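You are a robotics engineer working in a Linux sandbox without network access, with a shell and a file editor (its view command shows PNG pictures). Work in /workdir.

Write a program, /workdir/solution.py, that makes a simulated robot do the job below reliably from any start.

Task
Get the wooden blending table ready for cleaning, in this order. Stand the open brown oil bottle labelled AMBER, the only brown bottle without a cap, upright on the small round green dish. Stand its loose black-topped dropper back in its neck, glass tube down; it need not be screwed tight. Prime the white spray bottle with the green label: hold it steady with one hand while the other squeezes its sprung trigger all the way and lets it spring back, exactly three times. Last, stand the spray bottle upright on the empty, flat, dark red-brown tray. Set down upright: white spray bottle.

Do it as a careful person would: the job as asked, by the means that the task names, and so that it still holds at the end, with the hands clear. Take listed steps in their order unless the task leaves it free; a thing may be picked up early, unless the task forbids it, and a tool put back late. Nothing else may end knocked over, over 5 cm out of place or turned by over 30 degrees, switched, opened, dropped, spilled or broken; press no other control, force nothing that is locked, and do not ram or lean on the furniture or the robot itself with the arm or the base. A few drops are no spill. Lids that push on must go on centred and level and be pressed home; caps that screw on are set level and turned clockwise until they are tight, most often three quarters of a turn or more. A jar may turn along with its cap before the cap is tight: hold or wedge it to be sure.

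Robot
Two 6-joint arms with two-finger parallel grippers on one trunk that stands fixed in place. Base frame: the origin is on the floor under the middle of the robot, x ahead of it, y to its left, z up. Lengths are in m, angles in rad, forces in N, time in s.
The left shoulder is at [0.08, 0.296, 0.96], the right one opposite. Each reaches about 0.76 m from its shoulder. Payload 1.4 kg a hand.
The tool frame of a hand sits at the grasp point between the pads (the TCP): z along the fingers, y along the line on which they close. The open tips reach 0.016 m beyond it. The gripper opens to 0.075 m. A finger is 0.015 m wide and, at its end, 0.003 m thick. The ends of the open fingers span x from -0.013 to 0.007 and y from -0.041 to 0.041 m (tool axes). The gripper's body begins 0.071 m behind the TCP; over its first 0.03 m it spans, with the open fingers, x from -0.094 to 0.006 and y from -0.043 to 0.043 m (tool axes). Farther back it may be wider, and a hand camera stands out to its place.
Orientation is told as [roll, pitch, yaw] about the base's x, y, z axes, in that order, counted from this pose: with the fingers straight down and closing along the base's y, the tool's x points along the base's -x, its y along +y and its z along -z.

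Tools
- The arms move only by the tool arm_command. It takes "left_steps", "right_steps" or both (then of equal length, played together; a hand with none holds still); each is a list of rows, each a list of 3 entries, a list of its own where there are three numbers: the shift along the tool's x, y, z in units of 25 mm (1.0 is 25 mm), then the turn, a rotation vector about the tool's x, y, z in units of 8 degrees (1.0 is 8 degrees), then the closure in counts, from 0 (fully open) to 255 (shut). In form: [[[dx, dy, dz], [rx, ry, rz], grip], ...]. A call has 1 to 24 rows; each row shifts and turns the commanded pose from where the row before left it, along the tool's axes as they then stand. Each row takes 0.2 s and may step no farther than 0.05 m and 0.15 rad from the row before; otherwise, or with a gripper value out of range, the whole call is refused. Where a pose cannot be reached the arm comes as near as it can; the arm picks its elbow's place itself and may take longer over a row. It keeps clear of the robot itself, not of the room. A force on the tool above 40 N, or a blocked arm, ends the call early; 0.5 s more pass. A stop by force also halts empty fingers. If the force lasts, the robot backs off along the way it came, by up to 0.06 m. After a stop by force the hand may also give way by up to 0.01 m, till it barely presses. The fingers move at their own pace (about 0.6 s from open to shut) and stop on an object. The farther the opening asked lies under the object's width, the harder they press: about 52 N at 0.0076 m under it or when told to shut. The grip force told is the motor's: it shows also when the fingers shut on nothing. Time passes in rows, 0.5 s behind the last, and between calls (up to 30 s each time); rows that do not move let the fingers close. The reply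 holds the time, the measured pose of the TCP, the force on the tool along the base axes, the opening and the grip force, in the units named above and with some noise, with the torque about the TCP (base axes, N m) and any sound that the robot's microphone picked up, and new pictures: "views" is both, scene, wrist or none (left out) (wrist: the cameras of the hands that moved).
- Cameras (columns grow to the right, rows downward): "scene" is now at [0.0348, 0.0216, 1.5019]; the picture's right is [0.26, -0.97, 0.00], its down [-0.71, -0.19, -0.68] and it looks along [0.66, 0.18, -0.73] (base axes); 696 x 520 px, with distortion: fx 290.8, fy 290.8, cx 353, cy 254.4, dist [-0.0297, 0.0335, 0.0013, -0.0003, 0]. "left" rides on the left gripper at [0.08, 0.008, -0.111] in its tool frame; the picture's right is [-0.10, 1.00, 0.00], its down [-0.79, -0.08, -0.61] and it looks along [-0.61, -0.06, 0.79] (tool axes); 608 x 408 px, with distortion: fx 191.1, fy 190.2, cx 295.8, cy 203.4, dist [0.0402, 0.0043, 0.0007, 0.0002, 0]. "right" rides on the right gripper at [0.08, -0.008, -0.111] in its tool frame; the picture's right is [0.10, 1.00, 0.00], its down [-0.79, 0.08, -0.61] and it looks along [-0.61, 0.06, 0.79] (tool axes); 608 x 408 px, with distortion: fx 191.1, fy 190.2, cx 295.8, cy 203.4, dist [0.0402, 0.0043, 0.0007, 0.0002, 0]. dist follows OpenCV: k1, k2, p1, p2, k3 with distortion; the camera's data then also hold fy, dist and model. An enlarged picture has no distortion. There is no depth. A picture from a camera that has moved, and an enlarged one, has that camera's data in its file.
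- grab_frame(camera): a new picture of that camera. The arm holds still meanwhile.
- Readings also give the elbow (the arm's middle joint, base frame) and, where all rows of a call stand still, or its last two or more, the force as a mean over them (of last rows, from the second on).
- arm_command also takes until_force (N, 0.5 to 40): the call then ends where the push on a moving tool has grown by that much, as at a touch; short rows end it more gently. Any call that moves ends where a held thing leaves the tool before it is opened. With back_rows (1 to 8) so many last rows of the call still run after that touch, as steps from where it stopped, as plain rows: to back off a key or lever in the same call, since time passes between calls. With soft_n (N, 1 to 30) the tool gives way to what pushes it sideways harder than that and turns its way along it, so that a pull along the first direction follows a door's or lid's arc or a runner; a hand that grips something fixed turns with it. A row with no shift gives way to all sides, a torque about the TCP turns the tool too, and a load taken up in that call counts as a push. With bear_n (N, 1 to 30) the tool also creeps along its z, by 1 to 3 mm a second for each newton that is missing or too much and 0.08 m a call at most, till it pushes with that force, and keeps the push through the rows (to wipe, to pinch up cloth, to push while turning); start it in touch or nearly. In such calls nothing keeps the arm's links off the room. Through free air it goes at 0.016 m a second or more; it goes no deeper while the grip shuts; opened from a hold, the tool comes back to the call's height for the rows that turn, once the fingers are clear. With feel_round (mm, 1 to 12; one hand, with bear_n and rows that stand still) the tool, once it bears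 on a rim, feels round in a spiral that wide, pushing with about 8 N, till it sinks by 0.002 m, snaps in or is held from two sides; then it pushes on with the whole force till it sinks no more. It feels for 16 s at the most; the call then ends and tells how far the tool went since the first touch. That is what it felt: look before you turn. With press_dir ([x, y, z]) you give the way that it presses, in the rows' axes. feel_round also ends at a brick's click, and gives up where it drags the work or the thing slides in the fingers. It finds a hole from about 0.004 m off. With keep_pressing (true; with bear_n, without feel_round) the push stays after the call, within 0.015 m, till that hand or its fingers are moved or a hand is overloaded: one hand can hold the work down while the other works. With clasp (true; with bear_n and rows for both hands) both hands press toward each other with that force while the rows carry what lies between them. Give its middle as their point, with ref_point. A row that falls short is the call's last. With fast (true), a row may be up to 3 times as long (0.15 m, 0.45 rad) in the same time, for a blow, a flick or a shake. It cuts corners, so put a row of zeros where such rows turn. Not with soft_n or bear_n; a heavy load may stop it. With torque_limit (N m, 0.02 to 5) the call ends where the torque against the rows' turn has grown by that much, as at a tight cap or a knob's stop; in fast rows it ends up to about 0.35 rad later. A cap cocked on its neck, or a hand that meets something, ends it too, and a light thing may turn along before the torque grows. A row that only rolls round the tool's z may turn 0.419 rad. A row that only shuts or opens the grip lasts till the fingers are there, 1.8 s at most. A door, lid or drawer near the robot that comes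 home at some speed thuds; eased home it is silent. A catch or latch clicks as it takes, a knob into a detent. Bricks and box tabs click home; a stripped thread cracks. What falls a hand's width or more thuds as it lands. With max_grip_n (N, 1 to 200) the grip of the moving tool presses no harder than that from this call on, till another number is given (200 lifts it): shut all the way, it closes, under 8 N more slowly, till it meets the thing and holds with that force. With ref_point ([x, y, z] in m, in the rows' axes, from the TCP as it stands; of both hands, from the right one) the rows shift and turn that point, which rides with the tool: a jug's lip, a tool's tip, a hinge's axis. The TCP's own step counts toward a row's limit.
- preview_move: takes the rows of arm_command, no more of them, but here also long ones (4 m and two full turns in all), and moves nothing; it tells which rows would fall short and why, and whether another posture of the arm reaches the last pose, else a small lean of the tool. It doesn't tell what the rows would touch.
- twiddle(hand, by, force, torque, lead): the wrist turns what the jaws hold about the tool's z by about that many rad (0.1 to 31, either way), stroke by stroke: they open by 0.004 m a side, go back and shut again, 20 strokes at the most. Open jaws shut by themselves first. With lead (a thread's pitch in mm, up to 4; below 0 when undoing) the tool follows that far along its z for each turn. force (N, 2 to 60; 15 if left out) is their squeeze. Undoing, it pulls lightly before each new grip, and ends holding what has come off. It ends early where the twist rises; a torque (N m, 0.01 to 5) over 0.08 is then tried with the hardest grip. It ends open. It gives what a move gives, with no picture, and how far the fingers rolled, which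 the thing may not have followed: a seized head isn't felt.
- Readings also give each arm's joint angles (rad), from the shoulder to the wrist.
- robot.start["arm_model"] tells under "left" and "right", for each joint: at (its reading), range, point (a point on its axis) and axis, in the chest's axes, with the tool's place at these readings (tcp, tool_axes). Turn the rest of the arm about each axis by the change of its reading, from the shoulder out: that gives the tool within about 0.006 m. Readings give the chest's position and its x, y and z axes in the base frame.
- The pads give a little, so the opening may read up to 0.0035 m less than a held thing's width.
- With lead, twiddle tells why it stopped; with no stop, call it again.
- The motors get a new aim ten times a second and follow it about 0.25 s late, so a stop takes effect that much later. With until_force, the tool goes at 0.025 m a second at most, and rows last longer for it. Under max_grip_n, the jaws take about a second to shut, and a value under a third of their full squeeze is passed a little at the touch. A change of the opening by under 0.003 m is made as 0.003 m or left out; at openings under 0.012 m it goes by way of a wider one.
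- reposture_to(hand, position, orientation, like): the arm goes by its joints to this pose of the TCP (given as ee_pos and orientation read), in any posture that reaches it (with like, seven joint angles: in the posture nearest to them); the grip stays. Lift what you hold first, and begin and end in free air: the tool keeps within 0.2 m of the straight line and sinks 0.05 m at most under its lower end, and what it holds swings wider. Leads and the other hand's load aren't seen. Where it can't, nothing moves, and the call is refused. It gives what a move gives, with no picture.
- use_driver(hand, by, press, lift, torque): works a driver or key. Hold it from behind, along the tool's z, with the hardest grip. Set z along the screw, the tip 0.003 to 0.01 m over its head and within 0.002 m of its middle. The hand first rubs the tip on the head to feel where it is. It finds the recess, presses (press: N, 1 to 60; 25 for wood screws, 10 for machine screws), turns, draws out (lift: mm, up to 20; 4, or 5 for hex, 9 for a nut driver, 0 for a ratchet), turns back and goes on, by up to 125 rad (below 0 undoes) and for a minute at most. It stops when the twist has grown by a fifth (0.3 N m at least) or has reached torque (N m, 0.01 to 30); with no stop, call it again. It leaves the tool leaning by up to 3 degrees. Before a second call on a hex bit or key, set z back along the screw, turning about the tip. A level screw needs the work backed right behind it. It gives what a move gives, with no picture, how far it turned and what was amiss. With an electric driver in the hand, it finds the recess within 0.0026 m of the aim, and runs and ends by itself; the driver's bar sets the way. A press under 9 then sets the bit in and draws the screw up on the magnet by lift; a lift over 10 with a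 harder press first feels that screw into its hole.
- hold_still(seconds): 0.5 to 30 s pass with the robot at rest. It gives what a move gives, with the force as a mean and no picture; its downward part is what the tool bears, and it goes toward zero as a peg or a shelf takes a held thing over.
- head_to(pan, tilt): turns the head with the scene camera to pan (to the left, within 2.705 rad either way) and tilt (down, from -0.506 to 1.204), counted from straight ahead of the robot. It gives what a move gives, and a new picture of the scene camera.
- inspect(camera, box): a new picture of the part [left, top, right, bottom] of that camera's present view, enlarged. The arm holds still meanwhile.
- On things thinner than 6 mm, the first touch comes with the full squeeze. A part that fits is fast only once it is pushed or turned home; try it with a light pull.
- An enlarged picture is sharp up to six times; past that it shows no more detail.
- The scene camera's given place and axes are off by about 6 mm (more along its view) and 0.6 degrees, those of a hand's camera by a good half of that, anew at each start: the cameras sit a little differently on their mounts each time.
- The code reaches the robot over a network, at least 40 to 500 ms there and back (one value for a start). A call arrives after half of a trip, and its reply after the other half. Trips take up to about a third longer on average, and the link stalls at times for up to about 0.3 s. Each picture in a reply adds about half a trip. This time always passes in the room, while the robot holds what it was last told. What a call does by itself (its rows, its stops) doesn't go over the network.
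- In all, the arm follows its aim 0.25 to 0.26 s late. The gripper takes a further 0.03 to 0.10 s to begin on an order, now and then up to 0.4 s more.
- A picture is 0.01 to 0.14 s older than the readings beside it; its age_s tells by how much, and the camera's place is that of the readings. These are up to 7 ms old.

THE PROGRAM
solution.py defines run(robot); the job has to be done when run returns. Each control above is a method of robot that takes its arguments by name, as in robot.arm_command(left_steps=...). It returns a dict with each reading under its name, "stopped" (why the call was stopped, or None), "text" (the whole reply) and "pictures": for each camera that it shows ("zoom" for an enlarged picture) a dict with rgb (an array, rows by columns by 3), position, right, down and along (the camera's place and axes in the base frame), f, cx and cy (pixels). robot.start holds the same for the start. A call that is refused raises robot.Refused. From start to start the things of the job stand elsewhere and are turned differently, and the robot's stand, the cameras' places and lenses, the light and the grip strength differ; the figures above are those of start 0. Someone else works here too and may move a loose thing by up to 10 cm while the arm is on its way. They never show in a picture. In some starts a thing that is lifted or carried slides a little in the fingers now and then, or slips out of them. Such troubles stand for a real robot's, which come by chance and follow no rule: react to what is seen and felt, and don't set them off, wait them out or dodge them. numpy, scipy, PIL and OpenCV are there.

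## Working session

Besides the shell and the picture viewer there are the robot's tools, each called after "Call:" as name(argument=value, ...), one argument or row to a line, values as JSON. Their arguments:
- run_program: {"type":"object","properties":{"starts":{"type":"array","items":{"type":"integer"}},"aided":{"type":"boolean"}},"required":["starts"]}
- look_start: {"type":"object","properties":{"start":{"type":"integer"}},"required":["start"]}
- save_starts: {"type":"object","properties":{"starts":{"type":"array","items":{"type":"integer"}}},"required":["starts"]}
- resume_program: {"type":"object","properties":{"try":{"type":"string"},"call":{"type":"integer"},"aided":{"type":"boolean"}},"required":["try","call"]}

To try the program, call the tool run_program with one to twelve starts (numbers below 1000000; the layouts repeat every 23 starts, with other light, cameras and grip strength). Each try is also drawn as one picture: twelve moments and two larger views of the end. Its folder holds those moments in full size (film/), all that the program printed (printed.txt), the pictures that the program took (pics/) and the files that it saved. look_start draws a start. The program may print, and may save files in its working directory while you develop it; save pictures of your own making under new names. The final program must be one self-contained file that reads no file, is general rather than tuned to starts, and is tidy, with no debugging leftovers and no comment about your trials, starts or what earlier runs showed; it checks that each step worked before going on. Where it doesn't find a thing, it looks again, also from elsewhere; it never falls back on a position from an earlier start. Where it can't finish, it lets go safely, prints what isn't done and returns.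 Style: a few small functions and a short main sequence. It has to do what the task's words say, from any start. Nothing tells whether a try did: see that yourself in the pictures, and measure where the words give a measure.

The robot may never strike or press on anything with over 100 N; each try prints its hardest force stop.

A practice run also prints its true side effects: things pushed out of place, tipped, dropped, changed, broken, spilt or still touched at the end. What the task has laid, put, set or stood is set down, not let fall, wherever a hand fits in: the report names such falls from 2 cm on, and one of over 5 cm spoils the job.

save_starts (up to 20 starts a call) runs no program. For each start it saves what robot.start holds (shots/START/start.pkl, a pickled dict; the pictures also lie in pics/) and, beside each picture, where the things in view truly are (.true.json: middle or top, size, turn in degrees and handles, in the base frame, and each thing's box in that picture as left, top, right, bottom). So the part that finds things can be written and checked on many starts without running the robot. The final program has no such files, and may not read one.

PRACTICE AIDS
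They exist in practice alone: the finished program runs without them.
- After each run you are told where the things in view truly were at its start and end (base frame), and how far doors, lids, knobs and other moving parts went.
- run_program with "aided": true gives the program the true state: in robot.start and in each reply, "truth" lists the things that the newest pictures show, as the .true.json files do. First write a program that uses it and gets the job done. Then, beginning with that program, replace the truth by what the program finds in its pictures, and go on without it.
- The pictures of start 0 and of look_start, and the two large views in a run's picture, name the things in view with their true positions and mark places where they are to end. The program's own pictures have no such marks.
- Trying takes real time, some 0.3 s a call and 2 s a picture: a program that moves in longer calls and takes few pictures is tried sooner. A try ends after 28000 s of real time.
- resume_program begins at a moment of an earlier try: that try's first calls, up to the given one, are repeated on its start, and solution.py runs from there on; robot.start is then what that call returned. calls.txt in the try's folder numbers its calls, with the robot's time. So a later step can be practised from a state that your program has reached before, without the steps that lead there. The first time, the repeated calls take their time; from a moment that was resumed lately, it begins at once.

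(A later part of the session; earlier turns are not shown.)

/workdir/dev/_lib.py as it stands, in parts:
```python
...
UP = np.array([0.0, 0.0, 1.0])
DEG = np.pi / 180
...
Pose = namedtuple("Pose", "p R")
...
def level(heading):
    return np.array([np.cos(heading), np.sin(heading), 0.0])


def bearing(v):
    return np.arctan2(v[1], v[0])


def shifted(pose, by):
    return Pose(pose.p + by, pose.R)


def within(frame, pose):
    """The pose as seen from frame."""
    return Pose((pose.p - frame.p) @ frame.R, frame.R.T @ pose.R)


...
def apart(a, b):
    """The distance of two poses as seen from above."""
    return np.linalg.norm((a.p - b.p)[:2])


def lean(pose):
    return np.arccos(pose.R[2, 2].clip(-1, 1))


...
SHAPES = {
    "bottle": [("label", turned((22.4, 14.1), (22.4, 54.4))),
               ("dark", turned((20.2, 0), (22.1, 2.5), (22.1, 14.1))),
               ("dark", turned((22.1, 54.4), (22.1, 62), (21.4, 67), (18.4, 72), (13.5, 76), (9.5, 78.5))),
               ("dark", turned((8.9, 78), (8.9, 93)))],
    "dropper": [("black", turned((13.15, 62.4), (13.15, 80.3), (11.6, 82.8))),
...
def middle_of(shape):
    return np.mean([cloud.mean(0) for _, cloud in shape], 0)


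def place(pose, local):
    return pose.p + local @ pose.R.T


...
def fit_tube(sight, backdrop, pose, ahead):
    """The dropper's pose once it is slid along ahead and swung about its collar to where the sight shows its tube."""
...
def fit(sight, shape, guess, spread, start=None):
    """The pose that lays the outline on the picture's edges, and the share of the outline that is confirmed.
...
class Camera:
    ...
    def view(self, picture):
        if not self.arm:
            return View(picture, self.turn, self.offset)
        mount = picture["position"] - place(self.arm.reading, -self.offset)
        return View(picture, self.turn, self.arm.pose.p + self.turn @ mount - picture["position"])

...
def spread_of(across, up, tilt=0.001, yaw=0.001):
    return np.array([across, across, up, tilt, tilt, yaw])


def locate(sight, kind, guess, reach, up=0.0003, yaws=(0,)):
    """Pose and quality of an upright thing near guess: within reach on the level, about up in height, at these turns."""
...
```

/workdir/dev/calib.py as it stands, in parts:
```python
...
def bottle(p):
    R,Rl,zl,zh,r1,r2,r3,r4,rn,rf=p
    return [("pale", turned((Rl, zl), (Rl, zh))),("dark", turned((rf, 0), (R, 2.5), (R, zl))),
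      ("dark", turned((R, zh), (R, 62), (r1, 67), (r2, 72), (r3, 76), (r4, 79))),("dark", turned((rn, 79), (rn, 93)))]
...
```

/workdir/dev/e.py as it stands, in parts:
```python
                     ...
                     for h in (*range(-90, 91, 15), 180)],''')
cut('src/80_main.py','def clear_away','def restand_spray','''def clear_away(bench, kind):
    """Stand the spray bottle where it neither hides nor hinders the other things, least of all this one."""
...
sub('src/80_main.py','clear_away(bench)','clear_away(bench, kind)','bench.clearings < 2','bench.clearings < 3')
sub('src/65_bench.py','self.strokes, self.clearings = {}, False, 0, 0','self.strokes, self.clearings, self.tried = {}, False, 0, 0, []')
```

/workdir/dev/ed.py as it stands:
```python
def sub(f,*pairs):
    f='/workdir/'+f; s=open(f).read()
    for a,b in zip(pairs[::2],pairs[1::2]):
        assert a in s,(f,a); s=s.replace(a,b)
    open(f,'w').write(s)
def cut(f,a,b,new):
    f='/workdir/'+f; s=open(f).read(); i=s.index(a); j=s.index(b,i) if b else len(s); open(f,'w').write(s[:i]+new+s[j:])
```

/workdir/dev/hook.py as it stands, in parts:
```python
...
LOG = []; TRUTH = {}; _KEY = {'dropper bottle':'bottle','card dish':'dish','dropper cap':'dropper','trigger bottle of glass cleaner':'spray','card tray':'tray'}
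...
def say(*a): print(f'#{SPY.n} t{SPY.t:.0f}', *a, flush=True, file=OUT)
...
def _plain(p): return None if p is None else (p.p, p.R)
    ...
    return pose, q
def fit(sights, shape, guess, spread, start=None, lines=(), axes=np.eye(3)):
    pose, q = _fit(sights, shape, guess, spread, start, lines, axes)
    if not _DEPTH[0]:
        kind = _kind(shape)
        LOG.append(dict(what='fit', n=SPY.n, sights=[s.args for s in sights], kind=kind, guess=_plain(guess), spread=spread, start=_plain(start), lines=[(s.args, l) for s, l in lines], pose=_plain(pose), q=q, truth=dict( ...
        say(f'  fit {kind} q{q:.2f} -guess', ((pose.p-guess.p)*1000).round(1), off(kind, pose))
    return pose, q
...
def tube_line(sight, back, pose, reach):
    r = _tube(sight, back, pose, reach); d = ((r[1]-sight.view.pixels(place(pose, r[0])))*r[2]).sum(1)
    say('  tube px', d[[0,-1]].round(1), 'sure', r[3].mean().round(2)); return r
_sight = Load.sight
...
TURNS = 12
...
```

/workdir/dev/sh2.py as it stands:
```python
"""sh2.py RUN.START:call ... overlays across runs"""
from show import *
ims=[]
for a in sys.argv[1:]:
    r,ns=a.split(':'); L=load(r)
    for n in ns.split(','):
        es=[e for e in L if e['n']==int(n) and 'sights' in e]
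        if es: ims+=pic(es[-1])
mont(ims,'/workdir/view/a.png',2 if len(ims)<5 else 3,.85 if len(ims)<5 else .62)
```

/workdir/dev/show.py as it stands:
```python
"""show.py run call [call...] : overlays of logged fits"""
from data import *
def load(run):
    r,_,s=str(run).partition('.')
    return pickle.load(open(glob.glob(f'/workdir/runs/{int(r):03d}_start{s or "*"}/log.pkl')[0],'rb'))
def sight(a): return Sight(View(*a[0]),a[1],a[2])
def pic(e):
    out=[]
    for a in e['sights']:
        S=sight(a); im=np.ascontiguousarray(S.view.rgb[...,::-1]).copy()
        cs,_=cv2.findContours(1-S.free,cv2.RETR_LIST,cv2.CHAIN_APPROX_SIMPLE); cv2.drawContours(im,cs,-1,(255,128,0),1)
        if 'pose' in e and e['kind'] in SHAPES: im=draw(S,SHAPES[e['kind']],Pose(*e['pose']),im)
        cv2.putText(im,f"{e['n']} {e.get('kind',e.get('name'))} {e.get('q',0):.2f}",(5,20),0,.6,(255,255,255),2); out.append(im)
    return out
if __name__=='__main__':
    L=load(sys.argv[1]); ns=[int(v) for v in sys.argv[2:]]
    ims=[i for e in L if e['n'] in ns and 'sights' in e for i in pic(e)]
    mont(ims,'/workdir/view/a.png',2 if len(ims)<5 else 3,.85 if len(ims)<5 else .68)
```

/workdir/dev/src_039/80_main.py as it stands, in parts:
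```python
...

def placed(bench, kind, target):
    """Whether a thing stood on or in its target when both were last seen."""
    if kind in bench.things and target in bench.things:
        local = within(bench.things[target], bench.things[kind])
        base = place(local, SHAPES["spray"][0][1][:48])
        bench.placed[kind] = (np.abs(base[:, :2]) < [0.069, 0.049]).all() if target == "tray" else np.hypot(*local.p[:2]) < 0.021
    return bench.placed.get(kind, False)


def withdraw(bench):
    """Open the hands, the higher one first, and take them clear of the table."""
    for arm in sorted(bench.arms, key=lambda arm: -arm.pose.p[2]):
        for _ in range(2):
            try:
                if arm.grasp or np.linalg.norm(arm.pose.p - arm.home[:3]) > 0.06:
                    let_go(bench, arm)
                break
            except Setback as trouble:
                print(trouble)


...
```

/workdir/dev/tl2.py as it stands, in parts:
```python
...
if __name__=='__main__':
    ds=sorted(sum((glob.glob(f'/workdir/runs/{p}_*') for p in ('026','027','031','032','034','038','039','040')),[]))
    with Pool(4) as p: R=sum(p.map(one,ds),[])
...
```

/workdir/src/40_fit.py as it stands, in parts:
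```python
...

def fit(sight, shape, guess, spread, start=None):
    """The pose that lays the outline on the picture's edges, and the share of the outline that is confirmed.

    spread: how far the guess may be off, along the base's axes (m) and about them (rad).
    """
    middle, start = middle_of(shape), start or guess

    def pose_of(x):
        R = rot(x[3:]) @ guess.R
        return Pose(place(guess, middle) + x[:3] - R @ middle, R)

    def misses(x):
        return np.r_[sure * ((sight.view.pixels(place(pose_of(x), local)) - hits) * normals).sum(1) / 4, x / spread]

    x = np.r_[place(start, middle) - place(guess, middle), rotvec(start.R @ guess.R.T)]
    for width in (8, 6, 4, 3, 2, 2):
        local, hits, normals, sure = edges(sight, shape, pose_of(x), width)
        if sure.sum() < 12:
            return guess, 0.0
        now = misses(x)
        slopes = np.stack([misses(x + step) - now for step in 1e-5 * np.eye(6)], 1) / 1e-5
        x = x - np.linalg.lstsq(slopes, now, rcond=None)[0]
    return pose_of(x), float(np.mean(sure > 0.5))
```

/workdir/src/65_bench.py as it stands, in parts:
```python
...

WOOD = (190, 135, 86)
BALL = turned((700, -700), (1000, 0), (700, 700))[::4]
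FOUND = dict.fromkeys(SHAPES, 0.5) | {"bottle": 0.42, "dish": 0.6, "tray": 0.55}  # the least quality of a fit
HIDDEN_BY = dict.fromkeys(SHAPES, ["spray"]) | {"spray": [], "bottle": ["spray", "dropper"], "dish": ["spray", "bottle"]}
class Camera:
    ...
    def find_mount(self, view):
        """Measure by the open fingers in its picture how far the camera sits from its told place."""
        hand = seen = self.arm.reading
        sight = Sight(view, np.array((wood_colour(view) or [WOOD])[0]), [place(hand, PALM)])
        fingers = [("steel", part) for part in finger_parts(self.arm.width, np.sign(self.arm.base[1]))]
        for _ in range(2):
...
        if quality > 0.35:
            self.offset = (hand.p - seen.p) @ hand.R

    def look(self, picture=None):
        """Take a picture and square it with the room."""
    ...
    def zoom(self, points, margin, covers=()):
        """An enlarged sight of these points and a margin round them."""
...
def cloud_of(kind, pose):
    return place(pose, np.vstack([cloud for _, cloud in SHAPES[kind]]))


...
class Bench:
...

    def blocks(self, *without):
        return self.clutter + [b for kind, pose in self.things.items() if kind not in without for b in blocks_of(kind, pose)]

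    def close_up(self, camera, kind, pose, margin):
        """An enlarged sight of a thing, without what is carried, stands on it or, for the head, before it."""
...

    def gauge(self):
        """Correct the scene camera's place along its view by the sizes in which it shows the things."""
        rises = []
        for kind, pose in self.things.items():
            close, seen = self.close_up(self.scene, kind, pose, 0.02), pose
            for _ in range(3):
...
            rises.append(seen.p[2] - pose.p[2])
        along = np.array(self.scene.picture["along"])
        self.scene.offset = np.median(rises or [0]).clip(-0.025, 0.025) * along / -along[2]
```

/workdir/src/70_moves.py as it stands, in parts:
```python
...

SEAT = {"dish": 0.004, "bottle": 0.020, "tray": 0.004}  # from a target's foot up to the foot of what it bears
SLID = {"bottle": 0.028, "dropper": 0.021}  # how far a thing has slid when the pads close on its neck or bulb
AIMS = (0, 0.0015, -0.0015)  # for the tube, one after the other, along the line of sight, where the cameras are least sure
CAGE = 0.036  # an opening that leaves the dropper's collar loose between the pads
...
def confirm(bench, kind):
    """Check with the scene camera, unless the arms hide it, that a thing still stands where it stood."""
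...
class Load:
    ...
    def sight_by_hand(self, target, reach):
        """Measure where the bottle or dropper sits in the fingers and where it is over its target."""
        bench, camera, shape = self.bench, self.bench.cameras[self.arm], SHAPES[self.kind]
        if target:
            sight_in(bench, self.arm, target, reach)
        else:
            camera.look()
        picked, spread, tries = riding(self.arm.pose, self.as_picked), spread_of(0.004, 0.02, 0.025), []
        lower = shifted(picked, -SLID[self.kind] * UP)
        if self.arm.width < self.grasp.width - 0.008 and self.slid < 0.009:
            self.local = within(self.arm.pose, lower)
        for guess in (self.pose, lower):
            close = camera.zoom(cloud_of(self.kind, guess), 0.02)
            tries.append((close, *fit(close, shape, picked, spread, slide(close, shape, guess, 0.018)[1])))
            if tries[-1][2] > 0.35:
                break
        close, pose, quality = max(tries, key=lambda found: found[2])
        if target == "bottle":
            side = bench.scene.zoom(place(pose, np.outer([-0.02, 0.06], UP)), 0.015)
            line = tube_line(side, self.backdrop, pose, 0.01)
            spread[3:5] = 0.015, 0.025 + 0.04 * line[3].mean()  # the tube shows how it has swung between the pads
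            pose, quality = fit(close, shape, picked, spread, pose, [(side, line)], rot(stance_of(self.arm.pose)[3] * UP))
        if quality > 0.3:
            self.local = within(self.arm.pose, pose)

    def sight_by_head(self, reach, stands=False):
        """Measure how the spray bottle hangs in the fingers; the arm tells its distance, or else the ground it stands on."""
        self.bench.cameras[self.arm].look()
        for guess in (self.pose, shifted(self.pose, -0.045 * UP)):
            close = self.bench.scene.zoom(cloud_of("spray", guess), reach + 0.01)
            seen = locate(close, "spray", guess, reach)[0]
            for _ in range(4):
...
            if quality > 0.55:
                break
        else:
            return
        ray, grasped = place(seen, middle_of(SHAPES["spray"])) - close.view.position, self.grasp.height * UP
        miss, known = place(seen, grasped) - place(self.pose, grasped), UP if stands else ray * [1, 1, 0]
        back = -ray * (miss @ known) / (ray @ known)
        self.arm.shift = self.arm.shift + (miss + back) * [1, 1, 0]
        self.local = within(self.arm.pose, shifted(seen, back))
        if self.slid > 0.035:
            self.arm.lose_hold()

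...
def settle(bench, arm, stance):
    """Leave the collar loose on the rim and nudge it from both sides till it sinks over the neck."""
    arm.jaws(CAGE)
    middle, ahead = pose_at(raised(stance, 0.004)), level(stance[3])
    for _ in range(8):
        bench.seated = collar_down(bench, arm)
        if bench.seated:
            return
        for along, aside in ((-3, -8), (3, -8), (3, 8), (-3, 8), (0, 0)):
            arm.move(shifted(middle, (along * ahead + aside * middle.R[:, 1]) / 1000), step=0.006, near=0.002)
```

View /workdir/view/a.png

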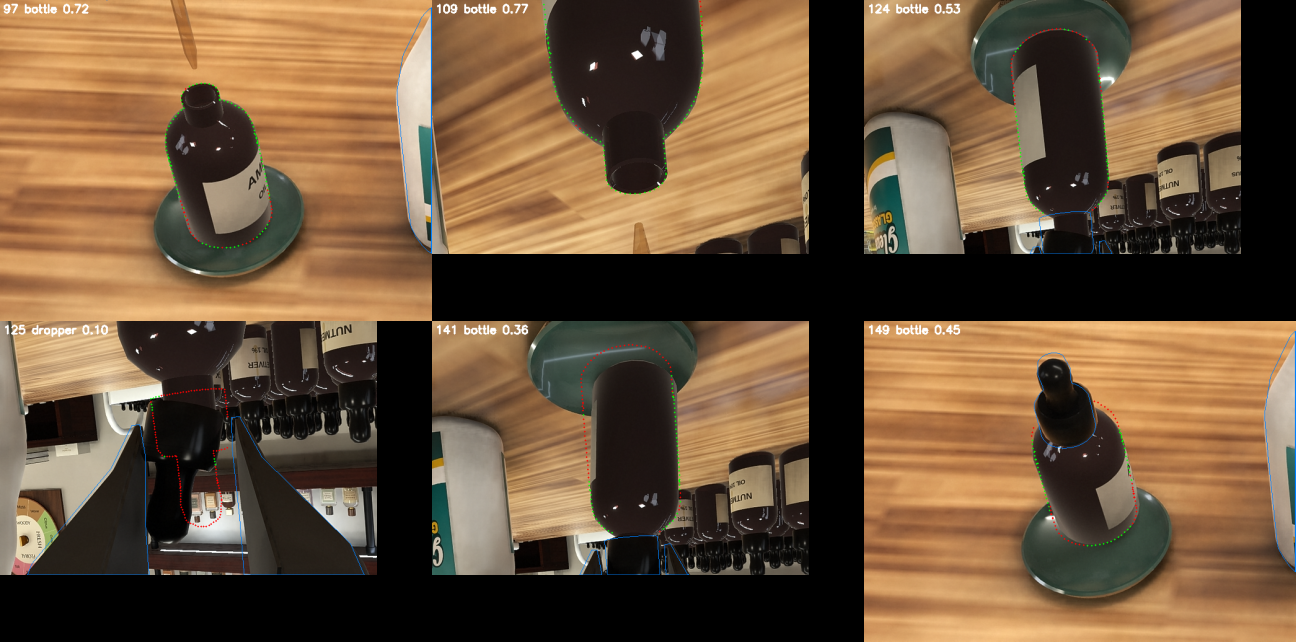

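```bash
cd /workdir && rm -f /tmp/tubes.pkl && cd dev && cat > ln.py <<'E'
"""lean and offset of placed things as the head shows them"""
from show import *
for d in sorted(sum((glob.glob(f'/workdir/runs/{p}_*') for p in sys.argv[1:]),[])):
    L=pickle.load(open(d+'/log.pkl','rb')); out=[]; lastloc={}
    for e in L:
        if e['what']=='locate': lastloc[e['kind']]=e
        if e['what']=='state':
            T=e['things']
            for k,t in (('bottle','dish'),('spray','tray')):
                if k in T and t in T and apart(Pose(*T[k]),Pose(*T[t]))<.035 and e['n']-lastloc[k]['n']<8:
                    x=lastloc[k]; S=sight(x['sights'][0]); P=seen=Pose(*T[k])
                    for _ in range(3): seen,q=fit(S,SHAPES[k],P,spread_of(.02,.002,.1,.2 if k=='spray' else .001),seen)
                    loc=within(Pose(*T[t]),P).p[:2]*1000; foot=within(Pose(*T[t]),seen).p[:2]*1000
                    out.append((k,f"{k[0]} {np.hypot(*loc):.0f}/{np.hypot(*foot):.0f} L{lean(seen)/DEG:.1f} q{x['q']:.2f}/{q:.2f}" if k=='bottle' else f"s {loc.round()} {foot.round()} L{lean(seen)/DEG:.1f} q{x['q']:.2f}/{q:.2f}"))
    b=[o for k,o in out if k=='bottle']; s=[o for k,o in out if k=='spray']
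    print(d.split('/')[-1][1:].replace('_start','.'),' | '.join(b[:1]+b[-1:]+s[-1:]))
E
time python ln.py 027 031 032 038 039 040
```

```text
27.31 b 2/3 L0.4 q0.66/0.70 | b 2/3 L1.1 q0.61/0.64 | s [-3. -0.] [-4. -1.] L0.1 q0.74/0.78
27.32 b 8/7 L0.5 q0.52/0.60 | b 8/7 L1.1 q0.50/0.57 | s [-2. -0.] [ 1. -2.] L0.1 q0.76/0.87
27.33 b 7/6 L0.4 q0.63/0.68 | b 4/3 L0.5 q0.51/0.56 | s [ 3. -1.] [ 3. -5.] L0.5 q0.72/0.83
27.34 b 8/8 L0.8 q0.68/0.68 | b 8/7 L0.9 q0.63/0.60 | s [-6.  1.] [-2. -1.] L0.1 q0.73/0.83
27.35 b 4/3 L0.4 q0.62/0.72 | b 3/3 L0.8 q0.59/0.65 | s [-3. -0.] [-2. -1.] L0.5 q0.73/0.83
27.37 b 2/1 L0.3 q0.73/0.75 | b 2/2 L1.0 q0.67/0.73 | s [-0.  2.] [-3.  1.] L0.4 q0.74/0.83
27.38 b 6/5 L0.1 q0.54/0.63 | b 7/6 L0.9 q0.54/0.60 | s [-3.  3.] [-3.  3.] L0.2 q0.76/0.83
27.39 b 4/4 L0.4 q0.62/0.68 | b 3/3 L0.8 q0.58/0.63 | s [2. 1.] [1. 2.] L0.3 q0.77/0.82
27.40 b 5/5 L0.2 q0.62/0.66 | b 5/6 L0.9 q0.49/0.54 | s [-4. -2.] [-6. -2.] L0.1 q0.65/0.72
27.41 b 1/1 L0.2 q0.66/0.69 | b 2/1 L1.1 q0.60/0.62 | s [ 2. -4.] [ 2. -7.] L0.4 q0.82/0.91
27.42 b 5/5 L0.6 q0.72/0.80 | b 7/8 L1.3 q0.62/0.73 | s [6. 4.] [5. 3.] L0.3 q0.71/0.77
27.43 
31.44 b 10/9 L0.4 q0.68/0.72 | b 11/11 L0.6 q0.57/0.62 | s [-2.  8.] [-2.  3.] L0.9 q0.64/0.76
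31.45 b 8/7 L0.1 q0.65/0.74 | b 8/7 L0.3 q0.61/0.68 | s [-2.  1.] [-1. -0.] L0.2 q0.75/0.81
31.46 b 8/7 L0.2 q0.66/0.71 | b 8/7 L1.1 q0.60/0.66 | s [ 0. 13.] [ 2. 10.] L0.8 q0.74/0.85
31.47 b 1/0 L0.3 q0.68/0.72 | b 1/0 L0.6 q0.64/0.65 | s [-3.  2.] [-2.  1.] L0.2 q0.75/0.86
31.49 b 3/2 L0.5 q0.69/0.76 | b 5/3 L1.3 q0.64/0.76 | s [-1.  2.] [-0. -1.] L0.8 q0.79/0.90
31.50 b 8/7 L0.2 q0.74/0.74 | b 6/5 L0.7 q0.67/0.68 | s [-0.  1.] [-0. -2.] L0.6 q0.73/0.85
31.51 b 6/7 L0.9 q0.79/0.81 | b 8/7 L0.5 q0.73/0.77 | s [1. 3.] [ 2. -1.] L0.6 q0.75/0.89
31.52 b 6/5 L0.2 q0.71/0.75 | b 8/8 L1.4 q0.60/0.63 | s [ 1. -0.] [ 1. -2.] L0.2 q0.70/0.80
31.53 b 4/3 L0.3 q0.75/0.77 | b 4/3 L1.9 q0.67/0.66 | s [1. 1.] [-0. -0.] L0.4 q0.72/0.81
31.54 b 3/2 L0.4 q0.60/0.62 | b 4/4 L1.7 q0.51/0.57 | s [ 8. 19.] [ 8. 18.] L0.4 q0.71/0.77
31.55 b 2/2 L0.2 q0.72/0.78 | b 2/1 L1.1 q0.65/0.72 | s [-4. -1.] [-1. -2.] L0.2 q0.79/0.88
31.56 b 6/5 L0.3 q0.64/0.71 | b 5/5 L1.0 q0.55/0.58 | s [ 1. -4.] [ 0. -6.] L0.3 q0.76/0.87
32.57 b 7/6 L0.2 q0.73/0.78 | b 7/6 L1.2 q0.67/0.65 | s [-1. -0.] [ 0. -2.] L0.3 q0.73/0.85
32.58 
32.59 b 5/4 L0.1 q0.78/0.79 | b 5/3 L1.9 q0.72/0.75 | s [ 5. -3.] [ 4. -8.] L0.5 q0.73/0.88
32.60 b 4/4 L0.2 q0.64/0.69 | b 4/4 L1.9 q0.53/0.60 | s [-3.  4.] [-3.  3.] L0.4 q0.71/0.82
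32.61 b 2/2 L0.5 q0.67/0.71 | b 2/2 L0.6 q0.61/0.64 | s [-4.  3.] [-1. -0.] L0.4 q0.75/0.83
32.62 b 6/6 L0.2 q0.67/0.71 | b 11/11 L0.9 q0.59/0.65 | s [ 1. -0.] [ 3. -1.] L0.1 q0.75/0.79
32.63 b 6/6 L0.4 q0.68/0.69 | b 6/5 L1.2 q0.61/0.61 | s [4. 2.] [-0.  1.] L0.4 q0.64/0.72
32.64 b 4/4 L0.3 q0.68/0.70 | b 4/4 L0.9 q0.61/0.64 | s [-3. -1.] [-2. -4.] L0.4 q0.82/0.91
32.65 
32.66 b 4/4 L0.4 q0.66/0.72 | b 4/3 L0.9 q0.63/0.65 | s [ 2. -6.] [ 3. -9.] L0.7 q0.72/0.86
32.67 b 8/7 L0.4 q0.68/0.74 | b 7/7 L1.3 q0.65/0.72 | s [-7.  4.] [-9.  1.] L0.8 q0.58/0.65
32.68 b 2/1 L0.3 q0.66/0.75 | b 2/1 L0.7 q0.62/0.70
38.105134 b 2/1 L0.2 q0.73/0.78 | b 2/1 L0.6 q0.67/0.73 | s [-2.  3.] [-1.  1.] L0.2 q0.75/0.88
38.187268 b 3/2 L0.4 q0.65/0.72 | b 3/3 L1.3 q0.57/0.65 | s [-1.  2.] [0. 1.] L0.4 q0.75/0.86
38.23000 b 9/8 L0.0 q0.67/0.71 | b 8/8 L0.7 q0.60/0.60 | s [-2. -1.] [-1. -3.] L0.7 q0.76/0.86
38.269402 b 7/8 L1.3 q0.82/0.84 | b 7/5 L1.0 q0.78/0.82 | s [3. 7.] [ 2. -0.] L1.0 q0.74/0.91
38.351536 b 6/5 L0.6 q0.70/0.70 | b 6/5 L0.6 q0.65/0.66 | s [-1.  2.] [-0. -1.] L0.7 q0.68/0.81
38.433670 b 8/8 L0.5 q0.74/0.77 | b 7/7 L0.7 q0.70/0.73 | s [-2.  3.] [-3. -1.] L0.5 q0.75/0.85
38.515804 b 3/3 L0.5 q0.67/0.71 | b 3/1 L1.4 q0.63/0.68 | s [-1.  1.] [-1. -2.] L0.3 q0.70/0.81
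38.597938 b 8/7 L0.4 q0.73/0.79 | b 9/7 L1.6 q0.69/0.71 | s [ 0. -2.] [ 1. -4.] L0.2 q0.71/0.80
38.680072 b 4/4 L0.2 q0.68/0.71 | b 4/3 L1.0 q0.62/0.63 | s [-1. -2.] [-3. -4.] L0.3 q0.73/0.78
38.762206 b 0/2 L0.2 q0.69/0.74 | b 10/10 L0.9 q0.60/0.61 | s [ 0. -2.] [ 3. -3.] L0.2 q0.76/0.88
38.844340 b 1/1 L0.3 q0.64/0.67 | b 12/12 L0.5 q0.53/0.58 | s [ 1. -1.] [ 1. -4.] L0.4 q0.77/0.87
38.926474 b 9/8 L0.6 q0.63/0.67 | b 9/9 L1.6 q0.58/0.62 | s [ 0. -3.] [ 1. -3.] L0.2 q0.74/0.85
39.1073 b 4/4 L0.4 q0.63/0.70 | b 4/3 L1.5 q0.55/0.62 | s [ 0. -1.] [-1.  1.] L0.2 q0.75/0.84
39.1373 b 3/3 L0.2 q0.64/0.65 | b 6/4 L1.4 q0.62/0.65 | s [1. 2.] [-2.  3.] L0.1 q0.68/0.74
39.1673 b 2/1 L0.3 q0.56/0.63 | b 3/2 L0.1 q0.58/0.67
39.173 b 5/4 L0.2 q0.65/0.74 | b 3/4 L0.6 q0.53/0.64 | s [-5.  0.] [-4. -2.] L0.7 q0.71/0.82
39.1973 b 6/6 L0.4 q0.66/0.72 | b 4/4 L1.5 q0.58/0.61 | s [ 2. -1.] [ 1. -2.] L0.5 q0.82/0.90
39.2273 b 3/2 L0.4 q0.65/0.71 | b 9/10 L1.6 q0.56/0.68 | s [6. 5.] [5. 4.] L0.2 q0.70/0.75
39.2573 b 2/1 L0.2 q0.68/0.78 | b 2/2 L0.8 q0.62/0.74 | s [ 1. -1.] [ 3. -3.] L0.6 q0.74/0.85
39.2873 b 6/5 L0.3 q0.76/0.74 | b 5/5 L0.9 q0.70/0.72 | s [ 4. 17.] [ 2. 12.] L0.8 q0.64/0.77
39.3173 b 5/4 L0.6 q0.67/0.73 | b 5/4 L1.4 q0.61/0.68 | s [ 1. -2.] [-0. -2.] L0.4 q0.78/0.85
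39.3473 b 10/9 L0.2 q0.71/0.70 | b 10/9 L1.3 q0.65/0.66 | s [1. 8.] [2. 6.] L0.6 q0.74/0.85
39.473 b 3/1 L0.4 q0.75/0.81 | b 9/6 L2.3 q0.69/0.83 | s [-0. -0.] [ 1. -0.] L0.5 q0.80/0.88
39.773 b 3/3 L0.6 q0.72/0.76 | b 20/22 L7.9 q0.43/0.74 | s [-0.  4.] [-4.  3.] L0.3 q0.73/0.83
40.1673 b 1/0 L0.3 q0.56/0.66 | b 3/4 L1.6 q0.50/0.55 | s [-3. -1.] [-4. -2.] L0.3 q0.64/0.73
40.773 b 5/5 L0.5 q0.69/0.70 | b 5/4 L0.3 q0.63/0.65 | s [0. 1.] [-3. -1.] L0.3 q0.74/0.85
real	0m50.457s
user	0m45.760s
sys	0m3.371s
```

```bash
cd /workdir && for r in 039_start2873 031_start54; do awk '/PLAN spray -> tray/{p=1} p' runs/$r/log.txt | sed 's/-true \[nan nan nan\]//; s/err \[nan nan nan\]//' | uniq -w 8 | cut -c1-150 | tail -22; done
```

```text
#262 t272 PLAN spray -> tray right z0.187 p0 h15->-31 [ 0.418 -0.178] [ 0.572 -0.222]
#265 t279   locate spray q0.76 -guess [ 0.4 -0.1 -0.2]  lean 0.3/0 yaw -60/-180
#267 t279   locate spray q0.49 -guess [-6.1  3.1 -0.4]  lean 0.2/0 yaw -60/-180
#270 t281   locate spray q0.45 -guess [-2.3  0.3 -0.2]  lean 0.2/0 yaw -60/-180
#275 t288 shut right 0.031 42.8 shift [17.8 -4.7  0.6] turn [-1.2  0.1 -1.1]
#287 t298   locate spray q0.50 -guess [-26.6  17.3  -0.1]  lean 1.4/0 yaw -70/-180
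#292 t302   locate spray q0.61 -guess [ 3.6 -3.1 -0. ]  lean 2.8/0 yaw -86/-180
#295 t305   locate spray q0.46 -guess [-1.8  0.2 -0.1]  lean 0.8/0 yaw -101/-180
#298 t308   locate spray q0.33 -guess [ 2.9 -3.3 -0.1]  lean 3.8/0 yaw -119/-180
#300 t311   locate tray q0.67 -guess [-1.2  0.5 -0. ]  lean 0.1/0 yaw 69/-180
#302 t311   locate spray q0.79 -guess [ 0.8 -1.4  0.1]  lean 2.5/0 yaw -123/-180
#309 t318   locate spray q0.43 -guess [-4.7 -3.6 -0. ]  lean 0.3/0 yaw -104/-180
#316 t324   locate spray q0.49 -guess [-3.   3.1  0. ]  lean 0.3/0 yaw -106/-180
#320 t327   locate spray q0.49 -guess [-7.4  6.   0. ]  lean 0.6/0 yaw -108/-180
#325 t332 lower from [-0.1 -0.5 18.6]
#327 t337 lowered to [-1.7 -2.5  0. ]
#329 t337   locate spray q0.51 -guess [-13.1   8.8   0. ]  lean 0.7/0 yaw -107/-180
#336 t348   locate spray q0.64 -guess [-21.7  10.4  -0.2]  lean 0.1/0 yaw -119/-180
#337 t348   locate dropper q0.58 -guess [-4.3 -1.6  0. ]  lean 0.0/0
#338 t348   locate bottle q0.70 -guess [-4.5 -1.5  0. ]  lean 0.0/0
#339 t348   locate dish q0.99 -guess [-4.3 -1.3 -0. ]  lean 0.0/0
#340 t348   locate tray q0.63 -guess [-6.7  0.9 -0. ]  lean 0.1/0 yaw 70/-180
#330 t417 PLAN spray -> tray right z0.187 p0 h2->-7 [ 0.499 -0.187] [ 0.497 -0.34 ]
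#333 t424   locate spray q0.73 -guess [ 0.3 -0.2 -0.2] -true [-2.2  8.  -0.7] lean 0.1/0 yaw -58/-58
#335 t424   locate spray q0.54 -guess [ 0.   0.1 -3.6] -true [-2.5  8.3 -4.1] lean 0.1/0 yaw -58/-58
#338 t427   locate spray q0.47 -guess [-1.4  0.3 -1.7] -true [-3.9  8.5 -2.2] lean 0.1/0 yaw -58/-58
#342 t435 shut right 0.0315 42.6 shift [-3.7  7.   7.8] turn [ 0.1 -1.7 -1. ]
#357 t451   locate spray q0.33 -guess [-46.2  32.9  -0. ] -true [-42.9  28.8  31.7] lean 0.8/14 yaw -73/-90
#364 t460   locate spray q0.34 -guess [-18.3 -12.4   0. ] -true [-11.5   8.9  -7.5] lean 7.2/14 yaw -103/-96
#366 t463   locate tray q0.80 -guess [ 0.  -0.2 -0. ] -true [ 0.3  6.7 -0.5] lean 0.1/0 yaw 113/-67
#368 t463   locate spray q0.45 -guess [-3.8  2.9  0. ] -true [-3.1 11.1 -7.9] lean 6.1/15 yaw -107/-100
#375 t475   locate spray q0.14 -guess [-11.5  -7.2   0. ] -true [-9.7  3.4 -7.5] lean 1.3/8 yaw -68/-62
#382 t481   locate spray q0.17 -guess [-10.5  -7.5   0. ] -true [-10.    1.7  -8.5] lean 0.2/9 yaw -65/-61
#384 t487 lowered to [-4.6  5.3 -0. ]
#386 t487   locate spray q0.17 -guess [-15.   -7.7   0. ] -true [-12.4   2.9  -5.2] lean 0.9/10 yaw -63/-61
#392 t500   locate spray q0.71 -guess [-14.4  -1.6  -0. ] -true [ 6.9  6.1 -2.5] lean 0.1/0 yaw -68/-67
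#393 t500   locate dropper q0.64 -guess [6.9 0.5 0. ] -true [ 6.8  3.8 -0.9] lean 0.0/0
#394 t500   locate bottle q0.51 -guess [7.  0.5 0. ] -true [ 6.7  3.7 -0.3] lean 0.0/0
#395 t500   locate dish q0.98 -guess [6.8 0.4 0. ] -true [5.5 3.7 0.2] lean 0.0/0
#396 t500   locate tray q0.86 -guess [ 6.  -1.5  0.1] -true [ 6.3  5.4 -0.4] lean 0.1/0 yaw 113/-67
```

```bash
cd /workdir && awk '/PLAN spray -> tray/{p=1} p' runs/039_start2873/log.txt | sed 's/-true \[nan nan nan\]//; s/err \[nan nan nan\]//' | grep "fit spray\|REL" | tac | uniq -w 16 | tac | cut -c1-120; cd dev; python sh2.py 39.2873:287,302,316,320,329,336
```

```text
#287 t298   fit spray q0.90 -guess [ -6.6   5.9 -17.9]  lean 4.2/0 yaw -75/-180
#292 t302   fit spray q0.76 -guess [ 3.7 -1.1  0.2]  lean 2.2/0 yaw -85/-180
#295 t305   fit spray q0.74 -guess [  6.7  -1.8 -10.6]  lean 2.7/0 yaw -98/-180
#298 t308   fit spray q0.85 -guess [ 9.  -7.2 -4.7]  lean 1.9/0 yaw -109/-180
#302 t311   fit spray q0.87 -guess [-5.8  0.2  6.2]  lean 2.3/0 yaw -124/-180
#302 t311 REL est [  1.1   0.6 181.1] 
#309 t318   fit spray q0.90 -guess [ 1.3 -7.2 -5.5]  lean 3.8/0 yaw -106/-180
#309 t318 REL est [  2.3  -4.  138.4] 
#316 t324   fit spray q0.82 -guess [-21.8   9.   20.6]  lean 2.4/0 yaw -104/-180
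#316 t324 REL est [  1.2  -2.  157.1] 
#320 t327   fit spray q0.92 -guess [-27.1  12.3  21.5]  lean 2.4/0 yaw -106/-180
#320 t327 REL est [  1.3  -3.4 152.9] 
#329 t337   fit spray q0.91 -guess [-28.5  12.5  17. ]  lean 1.9/0 yaw -105/-180
```

View /workdir/view/a.png

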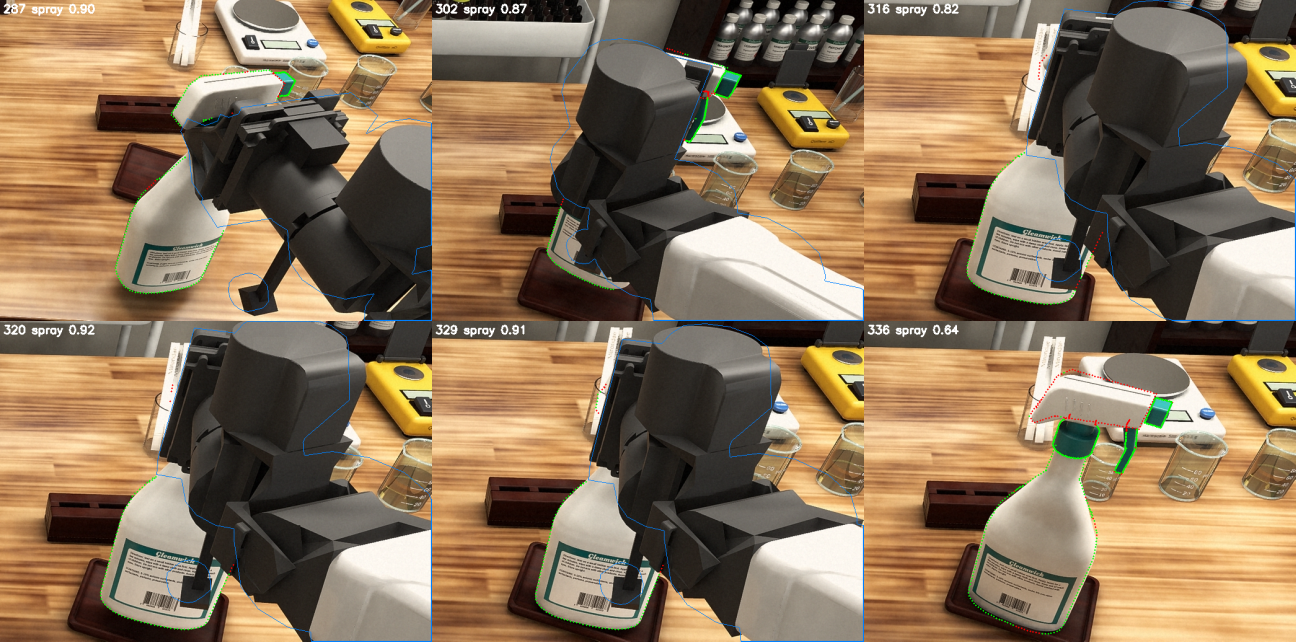

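```bash
cd /workdir && python - <<'E'
import sys; sys.path.insert(0,'dev')
from ed import *
sub('src/40_fit.py','def fit(sight, shape, guess, spread, start=None):','def fit(sight, shape, guess, spread, start=None, rounds=1):','for width in (8, 6, 4, 3, 2, 2):','for width in (8, 6, 4, 3, 2, 2) * rounds:')
E
cd dev && cat > st.py <<'E'
from show import *
rows=[]
for d in sorted(sum((glob.glob(f'/workdir/runs/{p}_*') for p in sys.argv[1:]),[])):
    L=pickle.load(open(d+'/log.pkl','rb')); S=[e for e in L if e['what']=='state']
    T=S[-1]['things']
    if not('spray' in T and 'tray' in T and apart(Pose(*T['spray']),Pose(*T['tray']))<.035): continue
    e=[e for e in L if e['what']=='fit' and e['kind']=='spray'][-1]; tray=Pose(*[s for s in S if s['n']<e['n']][-1]['things']['tray'])
    final=within(Pose(*T['tray']),Pose(*T['spray'])).p[:2]
    W=sight(e['sights'][0]); g=Pose(*e['guess']); seen=Pose(*e['pose'])
    ray=place(seen,middle_of(SHAPES['spray']))-W.view.position; old=shifted(seen,-ray*(seen.p-g.p)[2]/ray[2])
    st=locate(W,'spray',g,.015)[0]; new,q=fit(W,SHAPES['spray'],g,spread_of(.03,.001,.08,.3),st,4)
    a,b=[(within(tray,p).p[:2]-final)*1000 for p in (old,new)]
    rows.append([*a,*b,lean(old)/DEG,lean(new)/DEG,e['q'],q])
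    if max(np.abs(a).max(),np.abs(b).max())>7 or lean(new)>4*DEG or q<.6: print(d[-14:],(final*1000).round(),np.round(rows[-1],1))
R=np.array(rows); print(len(R),R.mean(0),R.std(0))
E
time python st.py 027 031 032 038 039 040
```

```text
ns/031_start44 [-2.  8.] [  2.5 -10.6   2.7 -10.2   1.2   1.1   0.7   0.7]
ns/031_start54 [ 8. 19.] [-2.8  2.2 -2.2  4.   4.7  8.7  0.3  0.6]
/039_start2873 [ 4. 17.] [ -6.  -14.3  -3.4  -1.7   1.9   2.1   0.9   0.7]
57 [-0.174 -0.169  0.202 -0.927  0.64   0.886  0.79   0.794] [2.66  3.119 1.644 1.82  0.714 1.157 0.088 0.063]
real	0m34.275s
user	0m31.536s
sys	0m1.937s
```

```bash
cd /workdir && python - <<'E'
import sys; sys.path.insert(0,'dev')
from ed import *
cut('src/70_moves.py','        close, pose, quality = max(tries','    def sight_by_head','''        close, pose, quality = max(tries, key=lambda found: found[2])
        if target == "bottle":
            side = bench.scene.zoom(place(pose, np.outer([-0.02, 0.06], UP)), 0.015)
            pose = fit_tube(side, self.backdrop, pose, level(bearing(pose.p - close.view.position)))
        if quality > 0.3:
            self.local = within(self.arm.pose, pose)

''')
sub('src/70_moves.py','''        self.bench.cameras[self.arm].look()
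        for guess in (self.pose, shifted(self.pose, -0.045 * UP)):
            close = self.bench.scene.zoom(cloud_of("spray", guess), reach + 0.01)
            seen = locate(close, "spray", guess, reach)[0]
            for _ in range(4):
                seen, quality = fit(close, SHAPES["spray"], guess, spread_of(0.03, 0.03, 0.08, 0.3), seen)
''','''        self.bench.cameras[self.arm].look()
        spread = spread_of(0.03, 0.001 if stands else 0.03, 0.08, 0.3)
        for guess in (self.pose, shifted(self.pose, -0.045 * UP)):
            close = self.bench.scene.zoom(cloud_of("spray", guess), reach + 0.01)
            seen, quality = fit(close, SHAPES["spray"], guess, spread, locate(close, "spray", guess, reach)[0], rounds=4)
''',
'AIMS = (0, 0.0015, -0.0015)  # for the tube, one after the other, along the line of sight, where the cameras are least sure',
'AIMS = np.array([0, 1.5, -1.5, 0, 3, -3]) / 1000  # for the tube, in turn, along the head\'s line of sight',
'''        if bench.seated:
            return
''','''        if bench.seated:
            return
        confirm(bench, "bottle")
''')
sub('src/65_bench.py','''        hand = seen = self.arm.reading
''','''        hand = self.arm.reading
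''','''        for _ in range(2):
            seen, quality = fit(sight, fingers, hand, spread_of(0.006, 0.006), seen)
''','''        seen, quality = fit(sight, fingers, hand, spread_of(0.006, 0.006), rounds=2)
''','''        rises = []
        for kind, pose in self.things.items():
            close, seen = self.close_up(self.scene, kind, pose, 0.02), pose
            for _ in range(3):
                seen = fit(close, SHAPES[kind], pose, spread_of(0.1, 0.1), seen)[0]
            rises.append(seen.p[2] - pose.p[2])
''','''        rises = [self.refit(kind, spread_of(0.1, 0.1))[0].p[2] - pose.p[2] for kind, pose in self.things.items()]
''','''    def gauge(self):''','''    def refit(self, kind, spread):
        """Pose and quality of a known thing in the head's view, when it is allowed this spread."""
        pose = self.things[kind]
        return fit(self.close_up(self.scene, kind, pose, 0.02), SHAPES[kind], pose, spread, rounds=3)

    def leans(self, kind):
        pose, quality = self.refit(kind, spread_of(0.02, 0.002, 0.1, 0.2))
        return kind in self.seen and quality > 0.5 and lean(pose) > 4.5 * DEG

    def gauge(self):''',
'''    def blocks(self, *without):
''','''    def blocks(self, *without):
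        if self.placed.get("dropper") and ("bottle" in without or "bottle" not in self.things):
            without += ("dropper",)
''')
cut('src/80_main.py','def placed(','def withdraw','''def placed(bench, kind, target):
    """Whether a thing stood upright on or in its target when both were last seen."""
    if kind in bench.things and target in bench.things:
        local = within(bench.things[target], bench.things[kind])
        if target == "tray":
            there = (np.abs(place(local, SHAPES["spray"][0][1][:48])[:, :2]) < [0.069, 0.049]).all()
        else:
            there = np.hypot(*local.p[:2]) < (0.016 if target == "dish" else 0.021)
        bench.placed[kind] = there and (kind == "dropper" or not bench.leans(kind))
    return bench.placed.get(kind, False)


''')
sub('dev/hook.py','''def fit(sights, shape, guess, spread, start=None, lines=(), axes=np.eye(3)):
    pose, q = _fit(sights, shape, guess, spread, start, lines, axes)''','''def fit(sight, shape, guess, spread, start=None, rounds=1):
    pose, q = _fit(sight, shape, guess, spread, start, rounds)''','sights=[s.args for s in sights], kind=kind, guess=_plain(guess), spread=spread, start=_plain(start), lines=[(s.args, l) for s, l in lines],','sights=[sight.args], kind=kind, guess=_plain(guess), spread=spread, start=_plain(start),',
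"    say('  tube px'","    LOG.append(dict(what='tube', n=SPY.n, side=sight.args, back=back.args, pose=_plain(pose), line=r))\n    say('  tube px'")
E
grep -n "placed\b" src/*.py | head -30; cat dev/slid.py; cat dev/only2.py; grep -n "fit(" dev/sim.py
```

```text
src/65_bench.py:100:        self.handled, self.placed, self.seated, self.strokes, self.clearings, self.tried = set(), {}, False, 0, 0, []
src/65_bench.py:112:        if self.placed.get("dropper") and ("bottle" in without or "bottle" not in self.things):
src/65_bench.py:161:                self.placed[kind] = False
src/70_moves.py:248:        self.bench.things[self.kind], self.bench.placed[self.kind], self.bench.load = goal, bool(target), None
src/80_main.py:241:    if not placed(bench, "dropper", "bottle"):
src/80_main.py:275:def placed(bench, kind, target):
src/80_main.py:283:        bench.placed[kind] = there and (kind == "dropper" or not bench.leans(kind))
src/80_main.py:284:    return bench.placed.get(kind, False)
src/80_main.py:301:    ("stand the bottle on the dish", lambda b: placed(b, "bottle", "dish"), lambda b: bring(b, "bottle", "dish")),
src/80_main.py:302:    ("stand the dropper in the neck", lambda b: placed(b, "dropper", "bottle") and b.seated, seat_dropper),
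src/80_main.py:304:    ("stand the spray bottle on the tray", lambda b: placed(b, "spray", "tray"), lambda b: bring(b, "spray", "tray")),


# fixture: the first grasp of bottle and dropper is made too high, unknown to the program
HIGH = {'bottle': 0.029, 'dropper': 0.021}
_th = take_hold
def take_hold(bench, arm, kind, grasp, pose):
    d = HIGH.pop(kind, 0)
    if not d: return _th(bench, arm, kind, grasp, pose)
    close_in(bench, arm, kind, grasp, grasp_stance(grasp, pose))
    arm.move(shifted(arm.pose, d * UP), near=0.002)
    arm.jaws(0, grasp.force)
    arm.holding, bench.things[kind] = 0.005, pose
    _li0 = Load.__init__
    def _li(self, *a):
        _li0(self, *a); self.local = self.as_picked = within(arm.pose, shifted(pose, d * UP)); Load.__init__ = _li0
    Load.__init__ = _li
STEPS = STEPS[:2]; TURNS = 6
```

```bash
cd /workdir && python - <<'E'
import sys; sys.path.insert(0,'dev')
from ed import *
sub('src/70_moves.py','''        self.bench.things[self.kind], self.bench.placed[self.kind], self.bench.load = goal, bool(target), None
''','''        self.bench.stand(self.kind, goal, bool(target))
''')
sub('src/65_bench.py','''    def blocks(self, *without):
        if self.placed''','''    def stand(self, kind, pose, on_target):
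        """Note that the load stands here; a dropper in the bottle has come along."""
        self.things[kind], self.placed[kind], self.load = pose, on_target, None
        if kind == "bottle" and self.placed.get("dropper"):
            self.things["dropper"] = shifted(pose, SEAT["bottle"] * UP)

    def blocks(self, *without):
        """The obstacles, but for these things and a dropper that goes with its bottle."""
        if self.placed''','''WOOD = (190, 135, 86)
''','''WOOD = (190, 135, 86)
SEAT = {"dish": 0.004, "bottle": 0.020, "tray": 0.004}  # from a target's foot up to the foot of what it bears
''')
sub('src/70_moves.py','''SEAT = {"dish": 0.004, "bottle": 0.020, "tray": 0.004}  # from a target's foot up to the foot of what it bears
''','')
open('dev/offc.py','w').write('''

# fixture: the bottle is first stood off-centre, and that is overlooked till the dropper is in
_seats = seats; _placed = placed; FIRST = [True]
def seats(bench, target):
    goals, costs = _seats(bench, target)
    if target == 'dish' and FIRST[0]: goals = [shifted(g, 0.018 * level(goals[0].p[1] * 40)) for g in goals]
    return goals, costs
def placed(bench, kind, target):
    if bench.seated: FIRST[0] = False
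    if kind == 'bottle' and FIRST[0] and bench.placed.get('bottle'): return True
    r = _placed(bench, kind, target); say('PLACED', kind, r); return r
STEPS = STEPS[:2]; TURNS = 7
''')
E
dev/build.sh dev/hook.py dev/offc.py && cd dev && timeout 550 python sim.py 'range(0,23,4)' '[0]' 2>&1 | tail -8
```

```text
1734 solution.py

Traceback (most recent call last):
  File "/workdir/dev/sim.py", line 77, in <module>
    for r in p.imap(trial,[(s,k) for s in ss for k in seeds]):
             ~~~~~~^^^^^^^^^^^^^^^^^^^^^^^^^^^^^^^^^^^^^^^^^^
AttributeError: 'NoneType' object has no attribute 'view'
```

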